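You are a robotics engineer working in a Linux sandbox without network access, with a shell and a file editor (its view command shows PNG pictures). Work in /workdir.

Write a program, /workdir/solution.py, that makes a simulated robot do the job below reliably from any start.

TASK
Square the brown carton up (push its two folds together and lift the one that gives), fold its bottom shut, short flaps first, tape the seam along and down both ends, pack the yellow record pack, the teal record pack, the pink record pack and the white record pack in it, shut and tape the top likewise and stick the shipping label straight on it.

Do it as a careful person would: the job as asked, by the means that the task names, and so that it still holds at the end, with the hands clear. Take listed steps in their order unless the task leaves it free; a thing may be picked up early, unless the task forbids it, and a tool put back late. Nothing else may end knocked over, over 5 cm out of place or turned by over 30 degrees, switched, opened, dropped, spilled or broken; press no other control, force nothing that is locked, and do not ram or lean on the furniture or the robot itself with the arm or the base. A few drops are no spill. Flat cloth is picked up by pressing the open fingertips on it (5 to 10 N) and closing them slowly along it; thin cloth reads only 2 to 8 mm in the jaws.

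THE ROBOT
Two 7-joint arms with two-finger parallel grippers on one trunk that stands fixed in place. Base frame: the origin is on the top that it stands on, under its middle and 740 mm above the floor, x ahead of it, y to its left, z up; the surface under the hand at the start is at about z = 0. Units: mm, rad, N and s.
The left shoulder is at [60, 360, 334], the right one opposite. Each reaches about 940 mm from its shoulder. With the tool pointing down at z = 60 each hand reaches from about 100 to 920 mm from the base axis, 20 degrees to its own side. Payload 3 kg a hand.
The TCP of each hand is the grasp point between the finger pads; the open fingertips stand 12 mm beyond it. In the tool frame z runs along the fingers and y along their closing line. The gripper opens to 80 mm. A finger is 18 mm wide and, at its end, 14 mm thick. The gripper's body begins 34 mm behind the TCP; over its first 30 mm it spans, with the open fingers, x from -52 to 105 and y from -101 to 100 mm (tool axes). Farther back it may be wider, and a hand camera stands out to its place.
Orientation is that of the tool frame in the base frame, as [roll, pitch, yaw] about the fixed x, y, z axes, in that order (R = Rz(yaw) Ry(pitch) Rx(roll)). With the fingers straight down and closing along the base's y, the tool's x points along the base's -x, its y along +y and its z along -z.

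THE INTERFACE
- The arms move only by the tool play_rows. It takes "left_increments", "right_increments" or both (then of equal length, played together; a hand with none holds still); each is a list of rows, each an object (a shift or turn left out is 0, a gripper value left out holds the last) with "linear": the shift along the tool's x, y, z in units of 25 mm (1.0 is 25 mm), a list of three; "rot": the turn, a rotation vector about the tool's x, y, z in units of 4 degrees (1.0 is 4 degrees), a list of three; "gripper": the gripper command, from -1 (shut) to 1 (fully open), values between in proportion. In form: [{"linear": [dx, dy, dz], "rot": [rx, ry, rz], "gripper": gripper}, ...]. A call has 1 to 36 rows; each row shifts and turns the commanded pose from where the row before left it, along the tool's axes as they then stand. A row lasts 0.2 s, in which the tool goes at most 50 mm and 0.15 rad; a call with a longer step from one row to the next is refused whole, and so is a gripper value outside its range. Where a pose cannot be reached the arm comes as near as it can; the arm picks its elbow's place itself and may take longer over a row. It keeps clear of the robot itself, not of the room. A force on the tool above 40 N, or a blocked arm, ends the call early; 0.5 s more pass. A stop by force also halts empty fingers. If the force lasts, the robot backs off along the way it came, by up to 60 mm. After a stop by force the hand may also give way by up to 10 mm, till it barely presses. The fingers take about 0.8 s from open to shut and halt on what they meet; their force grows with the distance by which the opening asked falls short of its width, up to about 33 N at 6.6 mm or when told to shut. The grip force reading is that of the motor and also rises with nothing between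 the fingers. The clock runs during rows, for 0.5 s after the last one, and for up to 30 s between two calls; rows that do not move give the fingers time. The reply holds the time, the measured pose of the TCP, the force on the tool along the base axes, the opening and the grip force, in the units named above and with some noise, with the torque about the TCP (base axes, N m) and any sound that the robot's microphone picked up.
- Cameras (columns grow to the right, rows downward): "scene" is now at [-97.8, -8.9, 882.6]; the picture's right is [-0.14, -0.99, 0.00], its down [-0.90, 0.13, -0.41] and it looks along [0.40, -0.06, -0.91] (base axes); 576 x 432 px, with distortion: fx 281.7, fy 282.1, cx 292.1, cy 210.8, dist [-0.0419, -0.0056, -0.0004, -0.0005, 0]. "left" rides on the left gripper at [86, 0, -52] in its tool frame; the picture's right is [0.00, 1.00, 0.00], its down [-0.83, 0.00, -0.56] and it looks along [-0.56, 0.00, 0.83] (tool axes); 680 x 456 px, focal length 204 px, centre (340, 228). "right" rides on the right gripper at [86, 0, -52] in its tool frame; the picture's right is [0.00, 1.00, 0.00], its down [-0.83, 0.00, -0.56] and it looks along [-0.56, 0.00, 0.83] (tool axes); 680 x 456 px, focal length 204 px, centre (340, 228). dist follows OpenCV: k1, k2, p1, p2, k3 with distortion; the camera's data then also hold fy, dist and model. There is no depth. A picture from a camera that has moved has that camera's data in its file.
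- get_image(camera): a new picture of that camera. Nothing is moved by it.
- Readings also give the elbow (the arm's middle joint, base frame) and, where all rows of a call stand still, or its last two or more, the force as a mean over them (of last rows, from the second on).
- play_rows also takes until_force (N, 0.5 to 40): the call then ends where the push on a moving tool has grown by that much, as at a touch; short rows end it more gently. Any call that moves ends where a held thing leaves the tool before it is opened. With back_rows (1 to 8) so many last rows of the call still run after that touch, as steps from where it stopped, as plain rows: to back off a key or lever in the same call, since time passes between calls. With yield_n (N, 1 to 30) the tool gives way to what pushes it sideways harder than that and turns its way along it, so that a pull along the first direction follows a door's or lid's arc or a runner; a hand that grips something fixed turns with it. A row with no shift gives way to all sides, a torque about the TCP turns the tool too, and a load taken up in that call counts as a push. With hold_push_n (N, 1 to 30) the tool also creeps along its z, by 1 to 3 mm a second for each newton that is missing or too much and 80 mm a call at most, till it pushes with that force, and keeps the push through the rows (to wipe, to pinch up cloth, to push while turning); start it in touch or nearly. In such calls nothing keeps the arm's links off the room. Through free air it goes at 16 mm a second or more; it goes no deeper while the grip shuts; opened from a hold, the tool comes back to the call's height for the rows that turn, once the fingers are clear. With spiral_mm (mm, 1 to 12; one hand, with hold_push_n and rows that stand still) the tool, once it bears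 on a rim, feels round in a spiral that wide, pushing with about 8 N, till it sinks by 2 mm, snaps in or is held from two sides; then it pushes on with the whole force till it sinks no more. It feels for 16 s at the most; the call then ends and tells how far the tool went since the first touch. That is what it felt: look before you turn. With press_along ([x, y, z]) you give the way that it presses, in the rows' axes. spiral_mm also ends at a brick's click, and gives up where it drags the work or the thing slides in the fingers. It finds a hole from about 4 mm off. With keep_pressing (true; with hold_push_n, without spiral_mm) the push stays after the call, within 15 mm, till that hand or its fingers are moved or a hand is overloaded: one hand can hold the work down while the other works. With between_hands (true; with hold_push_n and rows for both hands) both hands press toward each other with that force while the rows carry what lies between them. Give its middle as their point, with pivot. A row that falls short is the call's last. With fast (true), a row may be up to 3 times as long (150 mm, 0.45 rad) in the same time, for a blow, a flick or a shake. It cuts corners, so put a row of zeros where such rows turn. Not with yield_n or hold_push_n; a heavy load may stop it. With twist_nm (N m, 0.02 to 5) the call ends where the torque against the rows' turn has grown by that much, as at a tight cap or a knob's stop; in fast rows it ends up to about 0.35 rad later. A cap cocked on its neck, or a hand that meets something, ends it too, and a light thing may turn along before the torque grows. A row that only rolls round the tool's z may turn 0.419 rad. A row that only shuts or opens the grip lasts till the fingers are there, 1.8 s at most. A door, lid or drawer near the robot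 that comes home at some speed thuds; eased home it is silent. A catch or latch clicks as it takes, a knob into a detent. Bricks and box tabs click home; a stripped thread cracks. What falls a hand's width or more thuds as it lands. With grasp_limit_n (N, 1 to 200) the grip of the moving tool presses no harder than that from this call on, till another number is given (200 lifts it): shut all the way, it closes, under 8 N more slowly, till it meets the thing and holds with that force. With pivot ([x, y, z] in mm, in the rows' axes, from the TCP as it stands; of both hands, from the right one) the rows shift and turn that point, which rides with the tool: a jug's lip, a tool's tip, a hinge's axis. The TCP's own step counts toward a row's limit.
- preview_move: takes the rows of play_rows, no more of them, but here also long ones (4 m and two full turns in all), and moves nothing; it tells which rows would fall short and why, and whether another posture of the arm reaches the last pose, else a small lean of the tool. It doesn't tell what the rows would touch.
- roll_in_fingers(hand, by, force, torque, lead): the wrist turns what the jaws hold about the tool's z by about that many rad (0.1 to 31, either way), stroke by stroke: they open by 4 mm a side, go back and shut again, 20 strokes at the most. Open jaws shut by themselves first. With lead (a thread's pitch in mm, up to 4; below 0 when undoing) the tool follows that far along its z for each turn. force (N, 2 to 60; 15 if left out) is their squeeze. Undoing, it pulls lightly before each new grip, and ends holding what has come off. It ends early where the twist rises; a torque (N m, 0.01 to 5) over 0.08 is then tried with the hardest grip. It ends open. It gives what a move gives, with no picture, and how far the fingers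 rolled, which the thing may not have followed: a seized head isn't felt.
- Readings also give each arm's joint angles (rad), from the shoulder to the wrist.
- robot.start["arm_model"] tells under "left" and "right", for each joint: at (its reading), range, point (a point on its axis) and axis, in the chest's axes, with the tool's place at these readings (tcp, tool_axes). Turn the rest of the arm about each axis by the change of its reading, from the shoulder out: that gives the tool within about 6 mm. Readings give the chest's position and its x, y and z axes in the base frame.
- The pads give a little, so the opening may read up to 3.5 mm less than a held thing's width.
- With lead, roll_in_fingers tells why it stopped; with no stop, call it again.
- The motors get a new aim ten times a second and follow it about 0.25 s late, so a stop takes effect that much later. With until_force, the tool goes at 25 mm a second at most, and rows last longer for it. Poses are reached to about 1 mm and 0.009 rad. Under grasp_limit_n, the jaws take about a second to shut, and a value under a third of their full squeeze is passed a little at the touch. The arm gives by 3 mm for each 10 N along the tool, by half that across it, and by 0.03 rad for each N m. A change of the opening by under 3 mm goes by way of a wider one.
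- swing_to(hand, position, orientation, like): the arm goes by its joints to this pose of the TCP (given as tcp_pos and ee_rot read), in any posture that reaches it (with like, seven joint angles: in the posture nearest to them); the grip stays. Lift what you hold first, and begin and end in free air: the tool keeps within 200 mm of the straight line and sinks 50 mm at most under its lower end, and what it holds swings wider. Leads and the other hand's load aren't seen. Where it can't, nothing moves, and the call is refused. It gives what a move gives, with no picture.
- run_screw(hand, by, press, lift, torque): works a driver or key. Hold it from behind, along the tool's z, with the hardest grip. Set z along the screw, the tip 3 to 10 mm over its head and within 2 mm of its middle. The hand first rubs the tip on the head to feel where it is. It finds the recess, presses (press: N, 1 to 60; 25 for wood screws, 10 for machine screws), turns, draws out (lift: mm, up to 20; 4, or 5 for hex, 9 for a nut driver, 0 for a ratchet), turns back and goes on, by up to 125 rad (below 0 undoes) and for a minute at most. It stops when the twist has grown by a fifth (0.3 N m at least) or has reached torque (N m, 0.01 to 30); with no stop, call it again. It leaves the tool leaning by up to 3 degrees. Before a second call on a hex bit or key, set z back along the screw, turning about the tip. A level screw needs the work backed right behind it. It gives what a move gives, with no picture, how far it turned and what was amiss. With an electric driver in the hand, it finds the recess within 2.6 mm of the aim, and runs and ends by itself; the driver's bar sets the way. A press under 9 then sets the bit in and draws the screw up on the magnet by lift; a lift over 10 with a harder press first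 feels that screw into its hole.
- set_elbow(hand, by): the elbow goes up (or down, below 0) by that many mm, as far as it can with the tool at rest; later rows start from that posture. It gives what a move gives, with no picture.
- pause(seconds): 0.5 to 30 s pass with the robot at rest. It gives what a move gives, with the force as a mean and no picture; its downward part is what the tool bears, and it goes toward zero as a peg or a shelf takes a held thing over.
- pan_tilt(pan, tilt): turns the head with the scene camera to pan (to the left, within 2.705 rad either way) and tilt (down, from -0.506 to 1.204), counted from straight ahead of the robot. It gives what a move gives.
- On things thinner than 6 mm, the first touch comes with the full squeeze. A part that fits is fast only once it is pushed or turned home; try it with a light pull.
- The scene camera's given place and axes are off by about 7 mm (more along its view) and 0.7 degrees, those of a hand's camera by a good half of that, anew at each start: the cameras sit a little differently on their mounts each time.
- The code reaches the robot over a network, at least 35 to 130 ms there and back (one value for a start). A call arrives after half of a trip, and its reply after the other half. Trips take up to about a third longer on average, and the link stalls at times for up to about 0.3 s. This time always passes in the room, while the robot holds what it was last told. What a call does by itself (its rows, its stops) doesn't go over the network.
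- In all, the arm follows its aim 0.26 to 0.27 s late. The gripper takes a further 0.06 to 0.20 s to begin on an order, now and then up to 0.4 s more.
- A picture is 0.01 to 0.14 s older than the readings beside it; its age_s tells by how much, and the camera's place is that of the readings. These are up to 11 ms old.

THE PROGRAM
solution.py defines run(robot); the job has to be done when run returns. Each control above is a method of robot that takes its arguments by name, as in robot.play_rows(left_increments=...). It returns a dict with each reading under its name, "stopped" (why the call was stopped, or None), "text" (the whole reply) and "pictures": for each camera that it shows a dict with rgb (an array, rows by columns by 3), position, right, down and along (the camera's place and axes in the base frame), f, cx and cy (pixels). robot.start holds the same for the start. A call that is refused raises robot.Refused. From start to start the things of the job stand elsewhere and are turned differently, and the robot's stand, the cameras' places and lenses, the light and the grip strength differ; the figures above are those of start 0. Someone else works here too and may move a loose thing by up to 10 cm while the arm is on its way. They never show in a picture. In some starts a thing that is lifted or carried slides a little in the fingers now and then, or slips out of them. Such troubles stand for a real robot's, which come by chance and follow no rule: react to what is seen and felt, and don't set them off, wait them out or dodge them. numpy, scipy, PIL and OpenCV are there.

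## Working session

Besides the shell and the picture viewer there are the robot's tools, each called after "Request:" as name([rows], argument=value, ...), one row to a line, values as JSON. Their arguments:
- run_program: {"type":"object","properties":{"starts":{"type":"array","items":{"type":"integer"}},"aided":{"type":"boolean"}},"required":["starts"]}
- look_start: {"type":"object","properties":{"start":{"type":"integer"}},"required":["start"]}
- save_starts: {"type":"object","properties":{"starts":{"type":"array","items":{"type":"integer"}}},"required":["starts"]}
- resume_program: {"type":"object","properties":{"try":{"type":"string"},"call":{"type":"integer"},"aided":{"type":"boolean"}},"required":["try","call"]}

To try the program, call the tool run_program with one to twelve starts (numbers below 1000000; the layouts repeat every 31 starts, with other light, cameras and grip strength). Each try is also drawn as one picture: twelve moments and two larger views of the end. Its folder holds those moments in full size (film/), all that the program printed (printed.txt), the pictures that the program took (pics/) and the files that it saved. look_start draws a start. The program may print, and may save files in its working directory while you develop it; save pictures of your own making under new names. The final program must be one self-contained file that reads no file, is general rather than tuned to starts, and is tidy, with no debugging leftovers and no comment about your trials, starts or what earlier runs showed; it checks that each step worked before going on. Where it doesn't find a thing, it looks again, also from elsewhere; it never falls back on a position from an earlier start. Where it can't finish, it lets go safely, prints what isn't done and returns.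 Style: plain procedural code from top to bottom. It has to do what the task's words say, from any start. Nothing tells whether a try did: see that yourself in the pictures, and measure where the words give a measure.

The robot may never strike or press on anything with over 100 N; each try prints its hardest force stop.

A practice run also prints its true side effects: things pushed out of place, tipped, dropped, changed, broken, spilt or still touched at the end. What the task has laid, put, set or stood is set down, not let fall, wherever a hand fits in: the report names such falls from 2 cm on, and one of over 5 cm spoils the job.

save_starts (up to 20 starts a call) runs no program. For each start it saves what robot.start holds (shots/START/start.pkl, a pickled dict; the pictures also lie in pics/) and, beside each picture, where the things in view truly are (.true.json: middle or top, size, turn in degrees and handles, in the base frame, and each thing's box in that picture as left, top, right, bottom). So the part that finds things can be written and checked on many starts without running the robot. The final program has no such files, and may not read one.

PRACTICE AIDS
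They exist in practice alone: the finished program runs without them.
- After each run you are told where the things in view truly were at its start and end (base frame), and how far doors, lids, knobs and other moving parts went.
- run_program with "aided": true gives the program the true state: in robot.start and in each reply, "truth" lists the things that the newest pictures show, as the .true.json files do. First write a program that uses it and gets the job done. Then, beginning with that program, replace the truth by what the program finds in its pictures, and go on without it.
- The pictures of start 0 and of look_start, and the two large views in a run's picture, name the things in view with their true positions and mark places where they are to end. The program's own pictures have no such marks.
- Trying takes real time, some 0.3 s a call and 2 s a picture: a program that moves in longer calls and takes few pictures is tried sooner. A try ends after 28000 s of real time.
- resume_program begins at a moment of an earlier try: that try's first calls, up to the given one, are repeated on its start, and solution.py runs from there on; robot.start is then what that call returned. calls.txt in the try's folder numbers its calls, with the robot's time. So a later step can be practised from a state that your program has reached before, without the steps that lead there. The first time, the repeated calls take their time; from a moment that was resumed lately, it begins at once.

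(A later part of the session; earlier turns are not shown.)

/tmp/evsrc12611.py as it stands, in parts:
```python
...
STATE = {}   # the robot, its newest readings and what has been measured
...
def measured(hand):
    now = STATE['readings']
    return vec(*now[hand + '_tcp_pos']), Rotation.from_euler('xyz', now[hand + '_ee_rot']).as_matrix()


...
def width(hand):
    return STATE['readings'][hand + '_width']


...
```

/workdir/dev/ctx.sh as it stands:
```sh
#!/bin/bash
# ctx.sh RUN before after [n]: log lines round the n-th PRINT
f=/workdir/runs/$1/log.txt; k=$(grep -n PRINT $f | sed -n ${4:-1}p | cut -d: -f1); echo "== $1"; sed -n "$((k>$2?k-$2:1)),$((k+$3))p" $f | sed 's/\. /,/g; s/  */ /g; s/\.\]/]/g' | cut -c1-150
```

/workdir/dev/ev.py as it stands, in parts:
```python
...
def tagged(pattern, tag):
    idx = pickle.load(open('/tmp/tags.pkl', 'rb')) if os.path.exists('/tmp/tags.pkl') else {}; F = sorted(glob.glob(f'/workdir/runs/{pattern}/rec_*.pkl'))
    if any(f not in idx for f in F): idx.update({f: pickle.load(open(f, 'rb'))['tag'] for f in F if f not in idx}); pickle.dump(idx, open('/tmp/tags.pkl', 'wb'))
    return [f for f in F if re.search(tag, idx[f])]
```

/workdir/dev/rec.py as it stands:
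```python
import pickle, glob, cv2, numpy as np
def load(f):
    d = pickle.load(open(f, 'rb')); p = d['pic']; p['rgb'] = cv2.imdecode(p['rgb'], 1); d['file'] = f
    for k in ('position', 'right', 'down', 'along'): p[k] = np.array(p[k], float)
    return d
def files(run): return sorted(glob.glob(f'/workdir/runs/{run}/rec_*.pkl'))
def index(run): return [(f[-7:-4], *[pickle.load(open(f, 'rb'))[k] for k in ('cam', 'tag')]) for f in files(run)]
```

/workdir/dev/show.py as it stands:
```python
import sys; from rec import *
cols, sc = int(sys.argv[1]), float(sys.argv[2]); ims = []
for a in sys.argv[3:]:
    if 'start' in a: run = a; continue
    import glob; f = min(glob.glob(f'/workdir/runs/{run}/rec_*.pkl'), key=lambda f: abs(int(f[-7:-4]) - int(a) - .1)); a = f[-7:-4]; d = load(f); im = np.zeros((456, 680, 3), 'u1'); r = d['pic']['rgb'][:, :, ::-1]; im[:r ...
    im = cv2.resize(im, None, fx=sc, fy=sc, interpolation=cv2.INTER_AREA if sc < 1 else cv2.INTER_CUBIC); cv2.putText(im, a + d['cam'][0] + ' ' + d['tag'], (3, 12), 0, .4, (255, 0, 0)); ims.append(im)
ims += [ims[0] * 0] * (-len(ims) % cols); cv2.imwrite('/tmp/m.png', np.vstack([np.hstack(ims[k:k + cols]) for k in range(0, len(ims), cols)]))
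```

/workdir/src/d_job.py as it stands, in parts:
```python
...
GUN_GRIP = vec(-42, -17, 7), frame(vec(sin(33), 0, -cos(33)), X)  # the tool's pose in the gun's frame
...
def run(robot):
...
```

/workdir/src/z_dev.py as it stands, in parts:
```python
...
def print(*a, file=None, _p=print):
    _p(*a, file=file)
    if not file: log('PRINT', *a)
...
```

Request:
run_program(starts=[57,58,59,60,61,100,113,111,74,106,115,117], aided=true)

```text
start 57: the program ran to its end; ended at 525 s after 246 calls; force stops 0; side effects: ds gun on the floor; picture: runs/070_start57/film.png
truly, at the start (base frame, mm): yellow record pack middle [139.0, 155.0, 92.0], turned -88.0 degrees; brown carton inside top [117.0, -90.0, 94.0], turned -90.0 degrees; teal record pack middle [219.0, 159.0, 92.0], turned -91.0 degrees; pink record pack middle [299.0, 155.0, 92.0], turned -90.0 degrees; white record pack middle [379.0, 159.0, 92.0], turned -92.0 degrees; shipping label middle [324.0, -470.0, 75.0], turned -90.0 degrees; leaflet middle [540.0, -180.0, 133.0], turned -90.0 degrees; brown carton back top flap middle [363.0, -270.0, 12.0], turned to 0.0 degrees (shut 90.0, open 0.0); brown carton left top flap middle [359.0, -75.0, 9.0], turned to 0.0 degrees (shut 90.0, open 0.0); brown carton front top flap middle [363.0, -90.0, 2.0], turned to 0.0 degrees (shut 90.0, open 0.0)
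truly, at the end (base frame, mm): brown carton middle [181.0, 209.0, 194.0], turned -79.0 degrees; yellow record pack middle [518.0, -529.0, 92.0], turned -90.0 degrees; brown carton inside top [271.0, 227.0, 291.0], turned -79.0 degrees; teal record pack middle [398.0, -750.0, 92.0], turned 90.0 degrees; pink record pack middle [457.0, -749.0, 92.0], turned -90.0 degrees; white record pack middle [519.0, -750.0, 92.0], turned 90.0 degrees; shipping label middle [324.0, -470.0, 75.0], turned -90.0 degrees; guide pillar middle [129.0, -1100.0, 53.0], turned 90.0 degrees; guide pillar middle [129.0, -1160.0, 53.0], turned 90.0 degrees; centre pin middle [129.0, -1220.0, 42.0], turned 90.0 degrees; setting board middle [104.0, -1200.0, 17.0], turned -90.0 degrees
truly, parts that move: brown carton back top flap turns from 90 (shut) to 0 (open) degrees: 0 at the start, 0 to 2.7 on the way, 0.1 at the end; brown carton left top flap turns from 90 (shut) to 0 (open) degrees: 0 at the start, 0 to 3.6 on the way, 3.6 at the end; brown carton front top flap turns from 90 (shut) to 0 (open) degrees: 0 at the start, 0 to 2.2 on the way, 1.9 at the end; brown carton back wall turns from 90 (shut) to 0 (open) degrees: 178 at the start, 46.7 to 178 on the way, 90.1 at the end; brown carton left wall turns from 90 (shut) to 0 (open) degrees: 2 at the start, 2 to 133.3 on the way, 89.9 at the end; brown carton left bottom flap turns from 90 (shut) to 0 (open) degrees: 0 at the start, 0 to 93.4 on the way, 87.5 at the end; brown carton back bottom flap turns from 90 (shut) to 0 (open) degrees: 0 at the start, 0 to 90 on the way, 51.2 at the end; brown carton front bottom flap turns from 90 (shut) to 0 (open) degrees: 0 at the start, 0 to 90 on the way, 51.2 at the end
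Trouble in shutting and taping the bottom: it slipped out of the fingers
Trouble in shutting and taping the bottom: the gun is nowhere to be seen
Trouble in shutting and taping the bottom: the gun is nowhere to be seen
Not done: shutting and taping the bottom; laying the tape gun down; turning the carton over; opening the top; packing the yellow pack; checking it; packing the teal pack; checking it; packing the pink pack; checking it; packing the white pack; checking it; shutting and taping the top; laying the tape gun aside; taking the label; laying it on the carton; wiping it down; putting the tape gun back

start 58: the program ran to its end; ended at 1152 s after 606 calls; force stops 0; side effects: none; picture: runs/070_start58/film.png
truly, at the start (base frame, mm): yellow record pack middle [139.0, 155.0, 92.0], turned -88.0 degrees; brown carton inside top [117.0, -90.0, 94.0], turned -90.0 degrees; teal record pack middle [219.0, 159.0, 92.0], turned -91.0 degrees; pink record pack middle [299.0, 155.0, 92.0], turned -89.0 degrees; white record pack middle [379.0, 159.0, 92.0], turned -92.0 degrees; shipping label middle [324.0, -470.0, 75.0], turned -90.0 degrees; leaflet middle [540.0, -180.0, 133.0], turned -90.0 degrees; brown carton back top flap middle [363.0, -270.0, 12.0], turned to 0.0 degrees (shut 90.0, open 0.0); label feeder middle [350.0, -470.0, 38.0], turned -90.0 degrees; brown carton front top flap middle [363.0, -90.0, 2.0], turned to 0.0 degrees (shut 90.0, open 0.0); brown carton left top flap middle [359.0, -75.0, 9.0], turned to 0.0 degrees (shut 90.0, open 0.0); brown carton back wall middle [214.0, -270.0, 12.0], turned to 178.0 degrees (shut 90.0, open 0.0)
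truly, at the end (base frame, mm): brown carton middle [401.0, 56.0, 105.0], turned -89.0 degrees; shipping label middle [362.0, 60.0, 210.0], turned 3.0 degrees; red tape gun middle [159.0, -599.0, 29.0], turned -2.0 degrees; label feeder middle [350.0, -470.0, 38.0], turned -90.0 degrees
truly, parts that move: brown carton back top flap turns from 90 (shut) to 0 (open) degrees: 0 at the start, -128.3 to 90.3 on the way, 89.8 at the end; brown carton front top flap turns from 90 (shut) to 0 (open) degrees: 0 at the start, -128.9 to 90.3 on the way, 90 at the end; brown carton left top flap turns from 90 (shut) to 0 (open) degrees: 0 at the start, 0 to 90.4 on the way, 89.7 at the end; brown carton back wall turns from 90 (shut) to 0 (open) degrees: 178 at the start, 46.2 to 178 on the way, 90.2 at the end; brown carton left wall turns from 90 (shut) to 0 (open) degrees: 2 at the start, 2 to 133.8 on the way, 89.8 at the end; brown carton left bottom flap turns from 90 (shut) to 0 (open) degrees: 0 at the start, 0 to 92.8 on the way, 89.7 at the end; brown carton back bottom flap turns from 90 (shut) to 0 (open) degrees: 0 at the start, 0 to 90.1 on the way, 90 at the end; brown carton front bottom flap turns from 90 (shut) to 0 (open) degrees: 0 at the start, 0 to 90.1 on the way, 90 at the end
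Trouble in laying it on the carton: no posture of the arms reaches there

start 59: the program ran to its end; ended at 1111 s after 557 calls; force stops 0; side effects: none; picture: runs/070_start59/film.png
truly, at the start (base frame, mm): yellow record pack middle [139.0, 155.0, 92.0], turned -88.0 degrees; brown carton inside top [117.0, -90.0, 94.0], turned -90.0 degrees; teal record pack middle [219.0, 159.0, 92.0], turned -91.0 degrees; pink record pack middle [299.0, 155.0, 92.0], turned -89.0 degrees; white record pack middle [379.0, 159.0, 92.0], turned -92.0 degrees; shipping label middle [324.0, -470.0, 75.0], turned -90.0 degrees; leaflet middle [540.0, -180.0, 133.0], turned -90.0 degrees; brown carton back top flap middle [363.0, -270.0, 12.0], turned to 0.0 degrees (shut 90.0, open 0.0); brown carton front top flap middle [363.0, -90.0, 2.0], turned to 0.0 degrees (shut 90.0, open 0.0); brown carton left top flap middle [359.0, -75.0, 9.0], turned to 0.0 degrees (shut 90.0, open 0.0); label feeder middle [350.0, -470.0, 38.0], turned -90.0 degrees
truly, at the end (base frame, mm): brown carton middle [406.0, 56.0, 105.0], turned -90.0 degrees; shipping label middle [362.0, 58.0, 210.0], turned 0.0 degrees; red tape gun middle [158.0, -597.0, 29.0], turned -2.0 degrees; label feeder middle [350.0, -470.0, 38.0], turned -90.0 degrees
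truly, parts that move: brown carton back top flap turns from 90 (shut) to 0 (open) degrees: 0 at the start, -128.1 to 90.3 on the way, 89.9 at the end; brown carton front top flap turns from 90 (shut) to 0 (open) degrees: 0 at the start, -128.5 to 90.3 on the way, 90 at the end; brown carton left top flap turns from 90 (shut) to 0 (open) degrees: 0 at the start, 0 to 91.2 on the way, 89.7 at the end; brown carton back wall turns from 90 (shut) to 0 (open) degrees: 178 at the start, 47 to 178 on the way, 90.2 at the end; brown carton left wall turns from 90 (shut) to 0 (open) degrees: 2 at the start, 2 to 133 on the way, 89.8 at the end; brown carton left bottom flap turns from 90 (shut) to 0 (open) degrees: 0 at the start, 0 to 93.3 on the way, 89.7 at the end; brown carton back bottom flap turns from 90 (shut) to 0 (open) degrees: 0 at the start, -1.5 to 90.1 on the way, 90 at the end; brown carton front bottom flap turns from 90 (shut) to 0 (open) degrees: 0 at the start, -1.5 to 90.1 on the way, 90 at the end

start 60: the program ran to its end; ended at 1029 s after 510 calls; force stops 0; side effects: none; picture: runs/070_start60/film.png
truly, at the start (base frame, mm): yellow record pack middle [139.0, 155.0, 92.0], turned -88.0 degrees; brown carton inside top [117.0, -90.0, 94.0], turned -90.0 degrees; teal record pack middle [219.0, 159.0, 92.0], turned -91.0 degrees; pink record pack middle [299.0, 155.0, 92.0], turned -89.0 degrees; white record pack middle [379.0, 159.0, 92.0], turned -92.0 degrees; shipping label middle [324.0, -470.0, 75.0], turned -90.0 degrees; leaflet middle [540.0, -180.0, 133.0], turned -90.0 degrees; brown carton back top flap middle [363.0, -270.0, 12.0], turned to 0.0 degrees (shut 90.0, open 0.0); label feeder middle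 [350.0, -470.0, 38.0], turned -90.0 degrees; brown carton front top flap middle [363.0, -90.0, 2.0], turned to 0.0 degrees (shut 90.0, open 0.0); brown carton left top flap middle [359.0, -75.0, 9.0], turned to 0.0 degrees (shut 90.0, open 0.0)
truly, at the end (base frame, mm): brown carton middle [407.0, 59.0, 105.0], turned -88.0 degrees; shipping label middle [364.0, 60.0, 210.0], turned 1.0 degrees; red tape gun middle [159.0, -597.0, 29.0], turned -2.0 degrees; label feeder middle [350.0, -470.0, 38.0], turned -90.0 degrees
truly, parts that move: brown carton back top flap turns from 90 (shut) to 0 (open) degrees: 0 at the start, -128.3 to 90.3 on the way, 89.9 at the end; brown carton front top flap turns from 90 (shut) to 0 (open) degrees: 0 at the start, -128.3 to 90.3 on the way, 90 at the end; brown carton left top flap turns from 90 (shut) to 0 (open) degrees: 0 at the start, 0 to 90.4 on the way, 89.7 at the end; brown carton back wall turns from 90 (shut) to 0 (open) degrees: 178 at the start, 46.6 to 178 on the way, 90.2 at the end; brown carton left wall turns from 90 (shut) to 0 (open) degrees: 2 at the start, 2 to 133.3 on the way, 89.8 at the end; brown carton left bottom flap turns from 90 (shut) to 0 (open) degrees: 0 at the start, 0 to 93.9 on the way, 89.7 at the end; brown carton back bottom flap turns from 90 (shut) to 0 (open) degrees: 0 at the start, -1.5 to 90.1 on the way, 90 at the end; brown carton front bottom flap turns from 90 (shut) to 0 (open) degrees: 0 at the start, -1.5 to 90.1 on the way, 90 at the end

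start 61: the program ran to its end; ended at 953 s after 458 calls; force stops 0; side effects: none; picture: runs/070_start61/film.png
truly, at the start (base frame, mm): yellow record pack middle [139.0, 155.0, 92.0], turned -88.0 degrees; brown carton inside top [117.0, -90.0, 94.0], turned -90.0 degrees; teal record pack middle [219.0, 159.0, 92.0], turned -91.0 degrees; pink record pack middle [299.0, 155.0, 92.0], turned -90.0 degrees; white record pack middle [379.0, 159.0, 92.0], turned -92.0 degrees; shipping label middle [324.0, -470.0, 75.0], turned -90.0 degrees; leaflet middle [540.0, -180.0, 133.0], turned -90.0 degrees; brown carton back top flap middle [363.0, -270.0, 12.0], turned to 0.0 degrees (shut 90.0, open 0.0); label feeder middle [350.0, -470.0, 38.0], turned -90.0 degrees; brown carton front top flap middle [363.0, -90.0, 2.0], turned to 0.0 degrees (shut 90.0, open 0.0); brown carton left top flap middle [359.0, -75.0, 9.0], turned to 0.0 degrees (shut 90.0, open 0.0); brown carton back wall middle [214.0, -270.0, 12.0], turned to 178.0 degrees (shut 90.0, open 0.0)
truly, at the end (base frame, mm): brown carton middle [402.0, 47.0, 105.0], turned -91.0 degrees; yellow record pack middle [382.0, 51.0, 99.0], turned -91.0 degrees; teal record pack middle [347.0, 52.0, 99.0], turned 90.0 degrees; shipping label middle [324.0, -470.0, 75.0], turned -90.0 degrees; guide pillar middle [129.0, -1100.0, 53.0], turned 90.0 degrees; red tape gun middle [270.0, -876.0, 29.0], turned 2.0 degrees; guide pillar middle [129.0, -1160.0, 53.0], turned 90.0 degrees; centre pin middle [129.0, -1220.0, 42.0], turned 90.0 degrees; setting board middle [104.0, -1200.0, 17.0], turned -90.0 degrees
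truly, parts that move: brown carton back top flap turns from 90 (shut) to 0 (open) degrees: 0 at the start, -129.8 to 90 on the way, 35.2 at the end; brown carton front top flap turns from 90 (shut) to 0 (open) degrees: 0 at the start, -127.7 to 90.3 on the way, 36 at the end; brown carton left top flap turns from 90 (shut) to 0 (open) degrees: 0 at the start, 0 to 90.1 on the way, 86.2 at the end; brown carton back wall turns from 90 (shut) to 0 (open) degrees: 178 at the start, 46.4 to 178 on the way, 90.1 at the end; brown carton left wall turns from 90 (shut) to 0 (open) degrees: 2 at the start, 2 to 133.6 on the way, 89.9 at the end; brown carton left bottom flap turns from 90 (shut) to 0 (open) degrees: 0 at the start, 0 to 93.8 on the way, 89.8 at the end; brown carton back bottom flap turns from 90 (shut) to 0 (open) degrees: 0 at the start, -0.5 to 90.1 on the way, 89.9 at the end; brown carton front bottom flap turns from 90 (shut) to 0 (open) degrees: 0 at the start, -0.6 to 90 on the way, 90 at the end
Trouble in shutting and taping the top: it slipped out of the fingers
Trouble in shutting and taping the top: the gun is nowhere to be seen
Trouble in shutting and taping the top: the gun is nowhere to be seen
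Not done: shutting and taping the top; laying the tape gun aside; taking the label; laying it on the carton; wiping it down; putting the tape gun back

start 100: the program ran to its end; ended at 1193 s after 567 calls; force stops 0; side effects: none; picture: runs/070_start100/film.png
truly, at the start (base frame, mm): yellow record pack middle [89.0, 155.0, 92.0], turned -88.0 degrees; brown carton inside top [67.0, -90.0, 94.0], turned -90.0 degrees; teal record pack middle [169.0, 159.0, 92.0], turned -91.0 degrees; pink record pack middle [249.0, 155.0, 92.0], turned -90.0 degrees; white record pack middle [329.0, 159.0, 92.0], turned -92.0 degrees; shipping label middle [274.0, -470.0, 75.0], turned -90.0 degrees; leaflet middle [490.0, -180.0, 133.0], turned -90.0 degrees; brown carton back top flap middle [313.0, -270.0, 12.0], turned to 0.0 degrees (shut 90.0, open 0.0)
truly, at the end (base frame, mm): brown carton middle [364.0, 45.0, 105.0], turned -93.0 degrees; shipping label middle [322.0, 49.0, 210.0], turned -2.0 degrees; guide pillar middle [79.0, -1100.0, 53.0], turned 90.0 degrees; guide pillar middle [79.0, -1160.0, 53.0], turned 90.0 degrees; centre pin middle [79.0, -1220.0, 42.0], turned 90.0 degrees; setting board middle [54.0, -1200.0, 17.0], turned -90.0 degrees; nickel stamper middle [249.0, -1210.0, 51.0], turned 90.0 degrees
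truly, parts that move: brown carton back top flap turns from 90 (shut) to 0 (open) degrees: 0 at the start, -128.4 to 90.3 on the way, 89.8 at the end; brown carton left top flap turns from 90 (shut) to 0 (open) degrees: 0 at the start, 0 to 90.2 on the way, 89.7 at the end; brown carton front top flap turns from 90 (shut) to 0 (open) degrees: 0 at the start, -128.2 to 90.3 on the way, 90 at the end; brown carton back wall turns from 90 (shut) to 0 (open) degrees: 178 at the start, 46.1 to 178 on the way, 90.1 at the end; brown carton left wall turns from 90 (shut) to 0 (open) degrees: 2 at the start, 2 to 133.9 on the way, 89.9 at the end; brown carton left bottom flap turns from 90 (shut) to 0 (open) degrees: 0 at the start, 0 to 92.3 on the way, 89.7 at the end; brown carton front bottom flap turns from 90 (shut) to 0 (open) degrees: 0 at the start, 0 to 90.2 on the way, 90 at the end; brown carton back bottom flap turns from 90 (shut) to 0 (open) degrees: 0 at the start, 0 to 90.2 on the way, 90 at the end
Trouble in laying it on the carton: a pose is out of reach
Trouble in laying it on the carton: a pose is out of reach
Trouble in laying it on the carton: a pose is out of reach
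Not done: laying it on the carton; wiping it down; putting the tape gun back

start 113: the program ran to its end; ended at 566 s after 277 calls; force stops 0; side effects: none; picture: runs/070_start113/film.png
truly, at the start (base frame, mm): yellow record pack middle [84.0, 123.0, 92.0], turned -96.0 degrees; brown carton inside top [115.0, -111.0, 94.0], turned -91.0 degrees; teal record pack middle [211.0, 142.0, 92.0], turned -86.0 degrees; pink record pack middle [305.0, 129.0, 92.0], turned -101.0 degrees; white record pack middle [408.0, 188.0, 92.0], turned -109.0 degrees; shipping label middle [412.0, -483.0, 75.0], turned -109.0 degrees; leaflet middle [533.0, -168.0, 133.0], turned -88.0 degrees; brown carton back top flap middle [359.0, -294.0, 12.0], turned to 0.0 degrees (shut 90.0, open 0.0)
truly, at the end (base frame, mm): brown carton middle [225.0, 71.0, 194.0], turned -102.0 degrees; yellow record pack middle [334.0, -750.0, 92.0], turned -90.0 degrees; brown carton inside top [315.0, 52.0, 291.0], turned -102.0 degrees; teal record pack middle [398.0, -748.0, 92.0], turned 90.0 degrees; pink record pack middle [458.0, -748.0, 92.0], turned 90.0 degrees; white record pack middle [517.0, -749.0, 92.0], turned -90.0 degrees; shipping label middle [412.0, -483.0, 75.0], turned -109.0 degrees; guide pillar middle [129.0, -1100.0, 53.0], turned 90.0 degrees; guide pillar middle [129.0, -1160.0, 53.0], turned 90.0 degrees; centre pin middle [129.0, -1220.0, 42.0], turned 90.0 degrees; setting board middle [104.0, -1200.0, 17.0], turned -90.0 degrees
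truly, parts that move: brown carton back top flap turns from 90 (shut) to 0 (open) degrees: 0 at the start, -0.3 to 2.7 on the way, 1 at the end; brown carton left top flap turns from 90 (shut) to 0 (open) degrees: 0 at the start, 0 to 0.2 on the way, 0.2 at the end; brown carton front top flap turns from 90 (shut) to 0 (open) degrees: 0 at the start, 0 to 2.5 on the way, 1.4 at the end; brown carton left wall turns from 90 (shut) to 0 (open) degrees: 2 at the start, 2 to 133.8 on the way, 89.4 at the end; brown carton back wall turns from 90 (shut) to 0 (open) degrees: 178 at the start, 46.2 to 178 on the way, 90.6 at the end; brown carton left bottom flap turns from 90 (shut) to 0 (open) degrees: 0 at the start, 0 to 93.6 on the way, 89.9 at the end; brown carton front bottom flap turns from 90 (shut) to 0 (open) degrees: 0 at the start, -1.3 to 90.3 on the way, 90.2 at the end; brown carton back bottom flap turns from 90 (shut) to 0 (open) degrees: 0 at the start, -1.3 to 90.2 on the way, 90.1 at the end
Trouble in shutting and taping the bottom: a pose is out of reach
Trouble in turning the carton over: no posture of the arms reaches there
Trouble in turning the carton over: no posture of the arms reaches there
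Trouble in turning the carton over: no posture of the arms reaches there
Not done: turning the carton over; opening the top; packing the yellow pack; checking it; packing the teal pack; checking it; packing the pink pack; checking it; packing the white pack; checking it; shutting and taping the top; laying the tape gun aside; taking the label; laying it on the carton; wiping it down; putting the tape gun back

start 111: the program ran to its end; ended at 1053 s after 526 calls; force stops 0; side effects: none; picture: runs/070_start111/film.png
truly, at the start (base frame, mm): yellow record pack middle [97.0, 125.0, 92.0], turned -77.0 degrees; brown carton inside top [133.0, -103.0, 94.0], turned -110.0 degrees; teal record pack middle [217.0, 153.0, 92.0], turned -112.0 degrees; pink record pack middle [307.0, 151.0, 92.0], turned -94.0 degrees; white record pack middle [423.0, 157.0, 92.0], turned -84.0 degrees; shipping label middle [362.0, -468.0, 75.0], turned -93.0 degrees; leaflet middle [539.0, -162.0, 133.0], turned -90.0 degrees; label feeder middle [388.0, -470.0, 38.0], turned -93.0 degrees; brown carton left top flap middle [366.0, -170.0, 9.0], turned to 0.0 degrees (shut 90.0, open 0.0); brown carton front top flap middle [365.0, -186.0, 2.0], turned to 0.0 degrees (shut 90.0, open 0.0); brown carton back top flap middle [305.0, -355.0, 12.0], turned to 0.0 degrees (shut 90.0, open 0.0)
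truly, at the end (base frame, mm): brown carton middle [404.0, 54.0, 105.0], turned -90.0 degrees; shipping label middle [363.0, 54.0, 210.0], turned 0.0 degrees; red tape gun middle [154.0, -553.0, 29.0], turned -4.0 degrees; label feeder middle [388.0, -470.0, 38.0], turned -93.0 degrees
truly, parts that move: brown carton left top flap turns from 90 (shut) to 0 (open) degrees: 0 at the start, 0 to 90.8 on the way, 89.7 at the end; brown carton front top flap turns from 90 (shut) to 0 (open) degrees: 0 at the start, -128.5 to 90.3 on the way, 90 at the end; brown carton back top flap turns from 90 (shut) to 0 (open) degrees: 0 at the start, -128.1 to 90.3 on the way, 89.9 at the end; brown carton left wall turns from 90 (shut) to 0 (open) degrees: 2 at the start, 2 to 134 on the way, 89.8 at the end; brown carton back wall turns from 90 (shut) to 0 (open) degrees: 178 at the start, 46 to 178 on the way, 90.2 at the end; brown carton left bottom flap turns from 90 (shut) to 0 (open) degrees: 0 at the start, 0 to 93.5 on the way, 89.7 at the end; brown carton front bottom flap turns from 90 (shut) to 0 (open) degrees: 0 at the start, 0 to 90.1 on the way, 90 at the end; brown carton right top flap turns from 90 (shut) to 0 (open) degrees: -0 at the start, -0 to 90.6 on the way, 89.7 at the end

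start 74: the program ran to its end; ended at 1047 s after 533 calls; force stops 1, the hardest at 40 N; side effects: none; picture: runs/070_start74/film.png
truly, at the start (base frame, mm): brown carton middle [218.0, -87.0, 2.0], turned -92.0 degrees; yellow record pack middle [82.0, 162.0, 92.0], turned -92.0 degrees; brown carton inside top [121.0, -83.0, 94.0], turned -92.0 degrees; teal record pack middle [182.0, 184.0, 92.0], turned -88.0 degrees; pink record pack middle [289.0, 162.0, 92.0], turned -101.0 degrees; white record pack middle [401.0, 169.0, 92.0], turned -82.0 degrees; shipping label middle [290.0, -450.0, 75.0], turned -84.0 degrees; leaflet middle [522.0, -262.0, 133.0], turned -91.0 degrees; brown carton back top flap middle [360.0, -273.0, 12.0], turned to 0.0 degrees (shut 90.0, open 0.0); label feeder middle [316.0, -447.0, 38.0], turned -84.0 degrees; brown carton left top flap middle [364.0, -78.0, 9.0], turned to 0.0 degrees (shut 90.0, open 0.0)
truly, at the end (base frame, mm): brown carton middle [404.0, 54.0, 105.0], turned -90.0 degrees; shipping label middle [359.0, 55.0, 210.0], turned -1.0 degrees; red tape gun middle [204.0, -643.0, 29.0], turned -2.0 degrees; label feeder middle [316.0, -447.0, 38.0], turned -84.0 degrees; guide pillar middle [129.0, -1100.0, 53.0], turned 90.0 degrees
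truly, parts that move: brown carton back top flap turns from 90 (shut) to 0 (open) degrees: 0 at the start, -128.3 to 90.3 on the way, 89.8 at the end; brown carton left top flap turns from 90 (shut) to 0 (open) degrees: 0 at the start, 0 to 90.4 on the way, 89.7 at the end; brown carton front top flap turns from 90 (shut) to 0 (open) degrees: 0 at the start, -127.7 to 90.3 on the way, 90 at the end; brown carton back wall turns from 90 (shut) to 0 (open) degrees: 178 at the start, 46.3 to 178 on the way, 90.2 at the end; brown carton left wall turns from 90 (shut) to 0 (open) degrees: 2 at the start, 2 to 133.7 on the way, 89.8 at the end; brown carton left bottom flap turns from 90 (shut) to 0 (open) degrees: 0 at the start, 0 to 93.6 on the way, 89.7 at the end; brown carton back bottom flap turns from 90 (shut) to 0 (open) degrees: 0 at the start, -0.5 to 90.3 on the way, 90 at the end; brown carton front bottom flap turns from 90 (shut) to 0 (open) degrees: 0 at the start, -0.5 to 90.3 on the way, 90 at the end

start 106: the program ran to its end; ended at 1091 s after 544 calls; force stops 0; side effects: none; picture: runs/070_start106/film.png
truly, at the start (base frame, mm): brown carton middle [210.0, -48.0, 2.0], turned -105.0 degrees; yellow record pack middle [126.0, 170.0, 92.0], turned -70.0 degrees; brown carton inside top [116.0, -23.0, 94.0], turned -105.0 degrees; teal record pack middle [216.0, 235.0, 92.0], turned -102.0 degrees; pink record pack middle [312.0, 220.0, 92.0], turned -95.0 degrees; white record pack middle [404.0, 241.0, 92.0], turned -80.0 degrees; shipping label middle [415.0, -424.0, 75.0], turned -106.0 degrees; leaflet middle [548.0, -107.0, 133.0], turned -90.0 degrees; brown carton left top flap middle [354.0, -71.0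, 9.0], turned to 0.0 degrees (shut 90.0, open 0.0); brown carton front top flap middle [354.0, -86.0, 2.0], turned to 0.0 degrees (shut 90.0, open 0.0); brown carton back top flap middle [307.0, -260.0, 12.0], turned to 0.0 degrees (shut 90.0, open 0.0)
truly, at the end (base frame, mm): brown carton middle [403.0, 54.0, 105.0], turned -91.0 degrees; shipping label middle [357.0, 55.0, 210.0], turned -1.0 degrees; red tape gun middle [227.0, -594.0, 29.0], turned 0.0 degrees; label feeder middle [440.0, -431.0, 38.0], turned -106.0 degrees; guide pillar middle [129.0, -1050.0, 53.0], turned 90.0 degrees
truly, parts that move: brown carton left top flap turns from 90 (shut) to 0 (open) degrees: 0 at the start, 0 to 90.2 on the way, 89.7 at the end; brown carton front top flap turns from 90 (shut) to 0 (open) degrees: 0 at the start, -128.6 to 90.3 on the way, 90 at the end; brown carton back top flap turns from 90 (shut) to 0 (open) degrees: 0 at the start, -128.1 to 90.3 on the way, 89.9 at the end; brown carton back wall turns from 90 (shut) to 0 (open) degrees: 178 at the start, 45.8 to 178 on the way, 90.2 at the end; brown carton left wall turns from 90 (shut) to 0 (open) degrees: 2 at the start, 2 to 134.2 on the way, 89.8 at the end; brown carton left bottom flap turns from 90 (shut) to 0 (open) degrees: 0 at the start, 0 to 93.7 on the way, 89.7 at the end; brown carton back bottom flap turns from 90 (shut) to 0 (open) degrees: 0 at the start, 0 to 90.3 on the way, 90 at the end; brown carton front bottom flap turns from 90 (shut) to 0 (open) degrees: 0 at the start, 0 to 90.2 on the way, 90 at the end

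start 115: the program ran to its end; ended at 1076 s after 533 calls; force stops 0; side effects: none; picture: runs/070_start115/film.png
truly, at the start (base frame, mm): yellow record pack middle [98.0, 80.0, 92.0], turned -76.0 degrees; brown carton inside top [79.0, -138.0, 94.0], turned -97.0 degrees; teal record pack middle [233.0, 126.0, 92.0], turned -100.0 degrees; pink record pack middle [304.0, 149.0, 92.0], turned -94.0 degrees; white record pack middle [399.0, 89.0, 92.0], turned -72.0 degrees; shipping label middle [387.0, -526.0, 75.0], turned -99.0 degrees; leaflet middle [537.0, -235.0, 133.0], turned -91.0 degrees; label feeder middle [412.0, -530.0, 38.0], turned -99.0 degrees
truly, at the end (base frame, mm): brown carton middle [402.0, 57.0, 105.0], turned -90.0 degrees; shipping label middle [361.0, 60.0, 210.0], turned 2.0 degrees; red tape gun middle [161.0, -616.0, 29.0], turned 14.0 degrees; label feeder middle [412.0, -530.0, 38.0], turned -99.0 degrees
truly, parts that move: brown carton left top flap turns from 90 (shut) to 0 (open) degrees: 0 at the start, 0 to 90.5 on the way, 89.7 at the end; brown carton front top flap turns from 90 (shut) to 0 (open) degrees: 0 at the start, -128 to 90.3 on the way, 90 at the end; brown carton left wall turns from 90 (shut) to 0 (open) degrees: 2 at the start, 2 to 133.5 on the way, 89.8 at the end; brown carton back top flap turns from 90 (shut) to 0 (open) degrees: 0 at the start, -128.9 to 90.3 on the way, 89.9 at the end; brown carton back wall turns from 90 (shut) to 0 (open) degrees: 178 at the start, 46.5 to 178 on the way, 90.2 at the end; brown carton left bottom flap turns from 90 (shut) to 0 (open) degrees: 0 at the start, 0 to 94.1 on the way, 89.7 at the end; brown carton front bottom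 flap turns from 90 (shut) to 0 (open) degrees: 0 at the start, -0.6 to 90 on the way, 90 at the end; brown carton right top flap turns from 90 (shut) to 0 (open) degrees: -0 at the start, -0 to 90.5 on the way, 89.7 at the end

start 117: the program ran to its end; ended at 1176 s after 604 calls; force stops 0; side effects: none; picture: runs/070_start117/film.png
truly, at the start (base frame, mm): yellow record pack middle [95.0, 145.0, 92.0], turned -50.0 degrees; brown carton inside top [117.0, -90.0, 94.0], turned -90.0 degrees; teal record pack middle [234.0, 130.0, 92.0], turned -86.0 degrees; pink record pack middle [317.0, 129.0, 92.0], turned -96.0 degrees; white record pack middle [404.0, 152.0, 92.0], turned -100.0 degrees; shipping label middle [330.0, -435.0, 75.0], turned -88.0 degrees; leaflet middle [540.0, -180.0, 133.0], turned -90.0 degrees
truly, at the end (base frame, mm): brown carton middle [404.0, 62.0, 105.0], turned -88.0 degrees; shipping label middle [361.0, 63.0, 210.0], turned 2.0 degrees; guide pillar middle [129.0, -1100.0, 53.0], turned 90.0 degrees; red tape gun middle [292.0, -874.0, 29.0], turned -45.0 degrees; guide pillar middle [129.0, -1160.0, 53.0], turned 90.0 degrees; centre pin middle [129.0, -1220.0, 42.0], turned 90.0 degrees; setting board middle [104.0, -1200.0, 17.0], turned -90.0 degrees
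truly, parts that move: brown carton back top flap turns from 90 (shut) to 0 (open) degrees: 0 at the start, -127.9 to 90.3 on the way, 89.8 at the end; brown carton left top flap turns from 90 (shut) to 0 (open) degrees: 0 at the start, 0 to 90.5 on the way, 89.7 at the end; brown carton front top flap turns from 90 (shut) to 0 (open) degrees: 0 at the start, -128.9 to 90.3 on the way, 90 at the end; brown carton back wall turns from 90 (shut) to 0 (open) degrees: 178 at the start, 46.2 to 178 on the way, 90.2 at the end; brown carton left wall turns from 90 (shut) to 0 (open) degrees: 2 at the start, 2 to 133.8 on the way, 89.8 at the end; brown carton left bottom flap turns from 90 (shut) to 0 (open) degrees: 0 at the start, 0 to 94.1 on the way, 89.7 at the end; brown carton back bottom flap turns from 90 (shut) to 0 (open) degrees: 0 at the start, 0 to 90.2 on the way, 90 at the end; brown carton front bottom flap turns from 90 (shut) to 0 (open) degrees: 0 at the start, 0 to 90.2 on the way, 90 at the end
Trouble in putting the tape gun back: it slipped out of the fingers
Trouble in putting the tape gun back: the gun is nowhere to be seen
Trouble in putting the tape gun back: the gun is nowhere to be seen
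Not done: putting the tape gun back
```

```bash
cd /workdir/dev; ./ctx.sh 070_start57 9 5; ./ctx.sh 070_start61 7 3;  ./ctx.sh 070_start117 7 3; for r in 064_start25; do ./ctx.sh $r 6 2; done
```

```text
== 070_start57
#173 361 tape/take_gun/settle r(116,-614,71) F(0,0,0) w50 
#174 362 tape/take_gun r(115,-613,36) F(0,-1,2) w50 
#175 363 tape/take_gun/grasp r(115,-614,36) F(0,0,1) w22 
#176 365 tape/take_gun r(115,-614,137) F(0,0,-4) w22 
#180 379 tape r(335,223,424) F(0,0,-5) w22 
 see#181 gun [339,223] 81 sh37 [ 2,-3,-0]
 see#181 gun [337,223] 42 sh36 [ 1,-1,-2]
#182 381 tape r(332,211,425) F(0,-1,1) w0 {'heard': 'thud'}
#183 382 tape r(332,211,425) F(0,1,0) w0 STOP stopped in row 2 (right hand): the held thing left the tool; the commanded pose is now the measured one 
PRINT Trouble in shutting and taping the bottom: it slipped out of the fingers
#184 384 retreat l(293,53,390) F(0,0,0) w80 bB=52 fB=52 box(310,52,291 y-96) 
 REFUSED retreat it found no way there; nothing moved
#186 390 retreat {'MISSED': [1.9, 0.2, 0.1, 0.1, -0.8, -0.7, 1.4]}
 see#194 carton [310, 52] -96 sh23 [-4,-4,-1, 0,50, 0, 2]
 see#194 carton [310, 51] -96 sh45 [-4,-5,-1, 0,87,51,51]
== 070_start61
 see#395 gun [ 160,-597] -2 sh56 [-1,-0,-0]
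#396 822 tape/take_gun r(116,-610,72) F(0,-1,0) w51 
#397 822 tape/take_gun/settle r(118,-613,71) F(1,0,0) w51 
#398 824 tape/take_gun r(118,-614,35) F(0,0,3) w51 
#399 825 tape/take_gun/grasp r(118,-614,35) F(0,1,4) w22 
#400 826 tape/take_gun r(116,-614,133) F(1,0,-5) w22 
#401 831 tape STOP stopped (right hand): the held thing left the tool; the commanded pose is now the measured one {'heard': 'thud'}
PRINT Trouble in shutting and taping the top: it slipped out of the fingers
#402 831 retreat r(290,-765,384) F(1,0,0) w0 STOP stopped in row 1 (right hand): the held thing left the tool; the commanded pose is now the measured 
#403 833 retreat l(295,50,302) F(1,0,-1) w80 bT=35 fT=36 lT=86 rT=86 
 see#408 carton [311, 50] -91 sh45 [ 2,-1,-3,-0,90,32,90]
== 070_start117
 see#510 gun [ 469,-754] 0 sh66 [ 0,-0, 0]
#511 1057 put_gun_back/lay_gun/take_gun r(428,-771,71) F(0,0,0) w50 
#512 1058 put_gun_back/lay_gun/take_gun/settle r(428,-771,71) F(0,0,1) w50 
#513 1059 put_gun_back/lay_gun/take_gun r(427,-771,36) F(1,1,2) w50 
#514 1060 put_gun_back/lay_gun/take_gun/grasp r(427,-771,36) F(0,-1,0) w22 
#515 1062 put_gun_back/lay_gun/take_gun r(428,-770,136) F(0,0,-3) w22 
#517 1066 put_gun_back/lay_gun/hop STOP stopped (right hand): the held thing left the tool; the commanded pose is now the measured one {'heard': 'thud
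PRINT Trouble in putting the tape gun back: it slipped out of the fingers
#518 1069 retreat r(216,-718,248) F(0,0,0) w0 
#519 1072 retreat l(131,952,376) F(0,1,-1) w0 
 see#524 carton [312, 60] -88 sh32 [-0,-0, 0,-0,90,12,90]
== 064_start25
#183 351 tape/take_gun r(116,-613,82) F(0,0,1) w50 
#184 352 tape/take_gun/settle r(115,-614,81) F(0,-1,1) w50 
#185 353 tape/take_gun r(115,-614,37) F(1,0,1) w50 
#186 354 tape/take_gun r(115,-614,36) F(0,0,1) w22 
#187 356 tape/take_gun r(115,-613,137) F(1,0,0) w0 
#188 358 tape STOP stopped (right hand): the held thing left the tool; the commanded pose is now the measured one {'MISSED': [0.3, -0.1, -0.3, 0.4, 1.
PRINT Stopped at taping the bottom: it slipped out of the fingers.
PRINT Not done: taping the bottom; turning the carton over; opening the top; packing the yellow pack; packing the teal pack; packing the pink pack; pa
END cpu 14
```

```bash
cd /workdir/dev; cat > gv.py <<'E'
from ev import *
last=None
for f in tagged(sys.argv[1],'gun_grip|^tape$|taped'):
    r=pickle.load(open(f,'rb')); t=r['truth'].get('red tape gun'); STATE['readings']=r['r']
    if not t or 'held' not in r['state'] or r['cam']!='right': continue
    p,Q=measured(R); g=(p-t['centre'])@Q@GUN_GRIP[1].T-GUN_GRIP[0]; run=f.split('/')[-2]
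    if run!=last: print('\n'+run[1:],end=' '); last=run
    print('%s w%.1f f%.0f'%(np.round(g).astype(int).tolist(),width(R),r['r']['right_grasp_force']),end=' | ')
E
python3 gv.py '070*' | sed 's/, /,/g'; python3 gv.py '066*' | sed 's/, /,/g'; ls ../runs/070_start57/film; python3 show.py 3 0.7 070_start57 181 194 200 
```

```text
70_start100 [0,-1,1] w21.8 f45 | [-1,0,0] w21.8 f45 | [-1,0,1] w21.8 f45 | [0,0,0] w21.6 f45 | [0,0,0] w21.6 f44 | [0,0,-1] w21.6 f45 | 
70_start106 [1,0,0] w22.0 f38 | [1,0,0] w22.0 f39 | [1,0,-3] w22.0 f39 | [1,0,0] w22.0 f39 | [0,0,0] w22.1 f39 | [1,0,-1] w22.1 f39 | [0,-1,1] w21.9 f39 | 
70_start111 [2,0,8] w22.0 f41 | [1,0,9] w22.0 f41 | [1,0,8] w22.0 f41 | [-1,0,-1] w22.0 f41 | [-1,0,-1] w21.7 f41 | [-2,-1,-2] w21.7 f41 | [-1,-1,0] w21.7 f41 | 
70_start113 [2,0,7] w21.9 f34 | [1,0,8] w22.1 f34 | [2,0,12] w22.1 f34 | 
70_start115 [0,0,0] w22.1 f29 | [1,0,-1] w22.0 f29 | [1,-1,0] w22.0 f29 | [0,-1,-1] w21.7 f29 | [-1,0,-1] w22.1 f28 | [-2,-1,-1] w22.0 f29 | [1,-1,-1] w21.9 f29 | 
70_start117 [0,0,0] w21.7 f24 | [-1,1,0] w22.3 f24 | [0,0,0] w22.1 f24 | [-1,0,0] w21.9 f24 | [-2,1,-1] w22.3 f24 | [-2,0,0] w22.0 f24 | 
70_start57 [0,0,-2] w21.8 f31 | 
70_start58 [-1,0,0] w21.7 f39 | [-1,0,0] w21.7 f39 | [-1,-1,0] w21.7 f39 | [-1,0,1] w21.9 f39 | [-1,1,1] w22.2 f40 | [-1,0,1] w22.2 f39 | [0,0,-1] w21.8 f38 | 
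70_start59 [1,-1,0] w21.8 f35 | [0,1,0] w21.9 f35 | [1,0,1] w21.9 f35 | [-2,0,-4] w21.8 f35 | [-3,0,-4] w21.8 f35 | [-3,0,-4] w22.0 f35 | [0,0,0] w21.9 f35 | 
70_start60 [0,0,0] w21.8 f43 | [1,0,0] w21.8 f43 | [0,-1,0] w21.8 f43 | [0,0,0] w21.9 f43 | [0,0,0] w22.0 f43 | [-1,0,-1] w22.0 f43 | [0,0,0] w22.0 f43 | 
70_start61 [3,0,0] w22.0 f36 | [2,0,0] w22.0 f36 | [2,-1,-1] w22.1 f36 | 
70_start74 [0,0,0] w22.0 f26 | [0,1,0] w22.0 f26 | [-1,-1,-1] w21.8 f26 | [0,0,0] w22.0 f25 | [-1,0,0] w22.1 f26 | [-1,-1,1] w21.8 f26 | [-1,0,-1] w22.0 f26 | 
66_start32 [-1,0,0] w21.9 f35 | [-2,0,0] w22.0 f35 | [-2,0,1] w22.0 f35 | [-1,-1,0] w21.9 f35 | [-1,0,0] w22.2 f35 | [-2,0,0] w21.9 f36 | 
66_start41 [4,0,1] w21.8 f24 | [4,1,1] w22.1 f23 | [4,0,1] w21.9 f24 | [2,0,3] w21.9 f25 | [0,1,2] w22.3 f24 | [2,0,2] w21.9 f24 | 
66_start45 [0,-1,7] w22.1 f21 | [-1,1,7] w22.4 f21 | [-1,0,5] w22.1 f21 | [0,0,0] w22.0 f21 | [-1,1,-1] w22.3 f21 | [-1,0,-2] w21.9 f21 | 
66_start46 [0,0,0] w22.2 f38 | [0,0,0] w22.2 f38 | [-1,0,0] w22.2 f38 | [0,0,0] w21.8 f38 | [0,0,1] w22.1 f38 | [0,0,1] w22.1 f38 | 
66_start48 [2,0,1] w21.8 f34 | [1,0,0] w22.2 f34 | [2,0,1] w21.6 f34 | [-2,0,0] w22.1 f34 | [-2,0,0] w22.1 f34 | [-2,0,0] w21.9 f34 | 
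66_start56 [0,0,1] w22.0 f41 | [-1,0,1] w22.0 f39 | [-1,0,1] w22.0 f40 | [-1,0,-1] w22.0 f40 | [-1,1,-1] w21.9 f40 | [-1,0,-2] w21.9 f40 | 00_0s.png
01_51s.png
02_94s.png
03_139s.png
04_184s.png
05_238s.png
06_295s.png
07_373s.png
08_439s.png
09_472s.png
10_496s.png
11_525s.png
```

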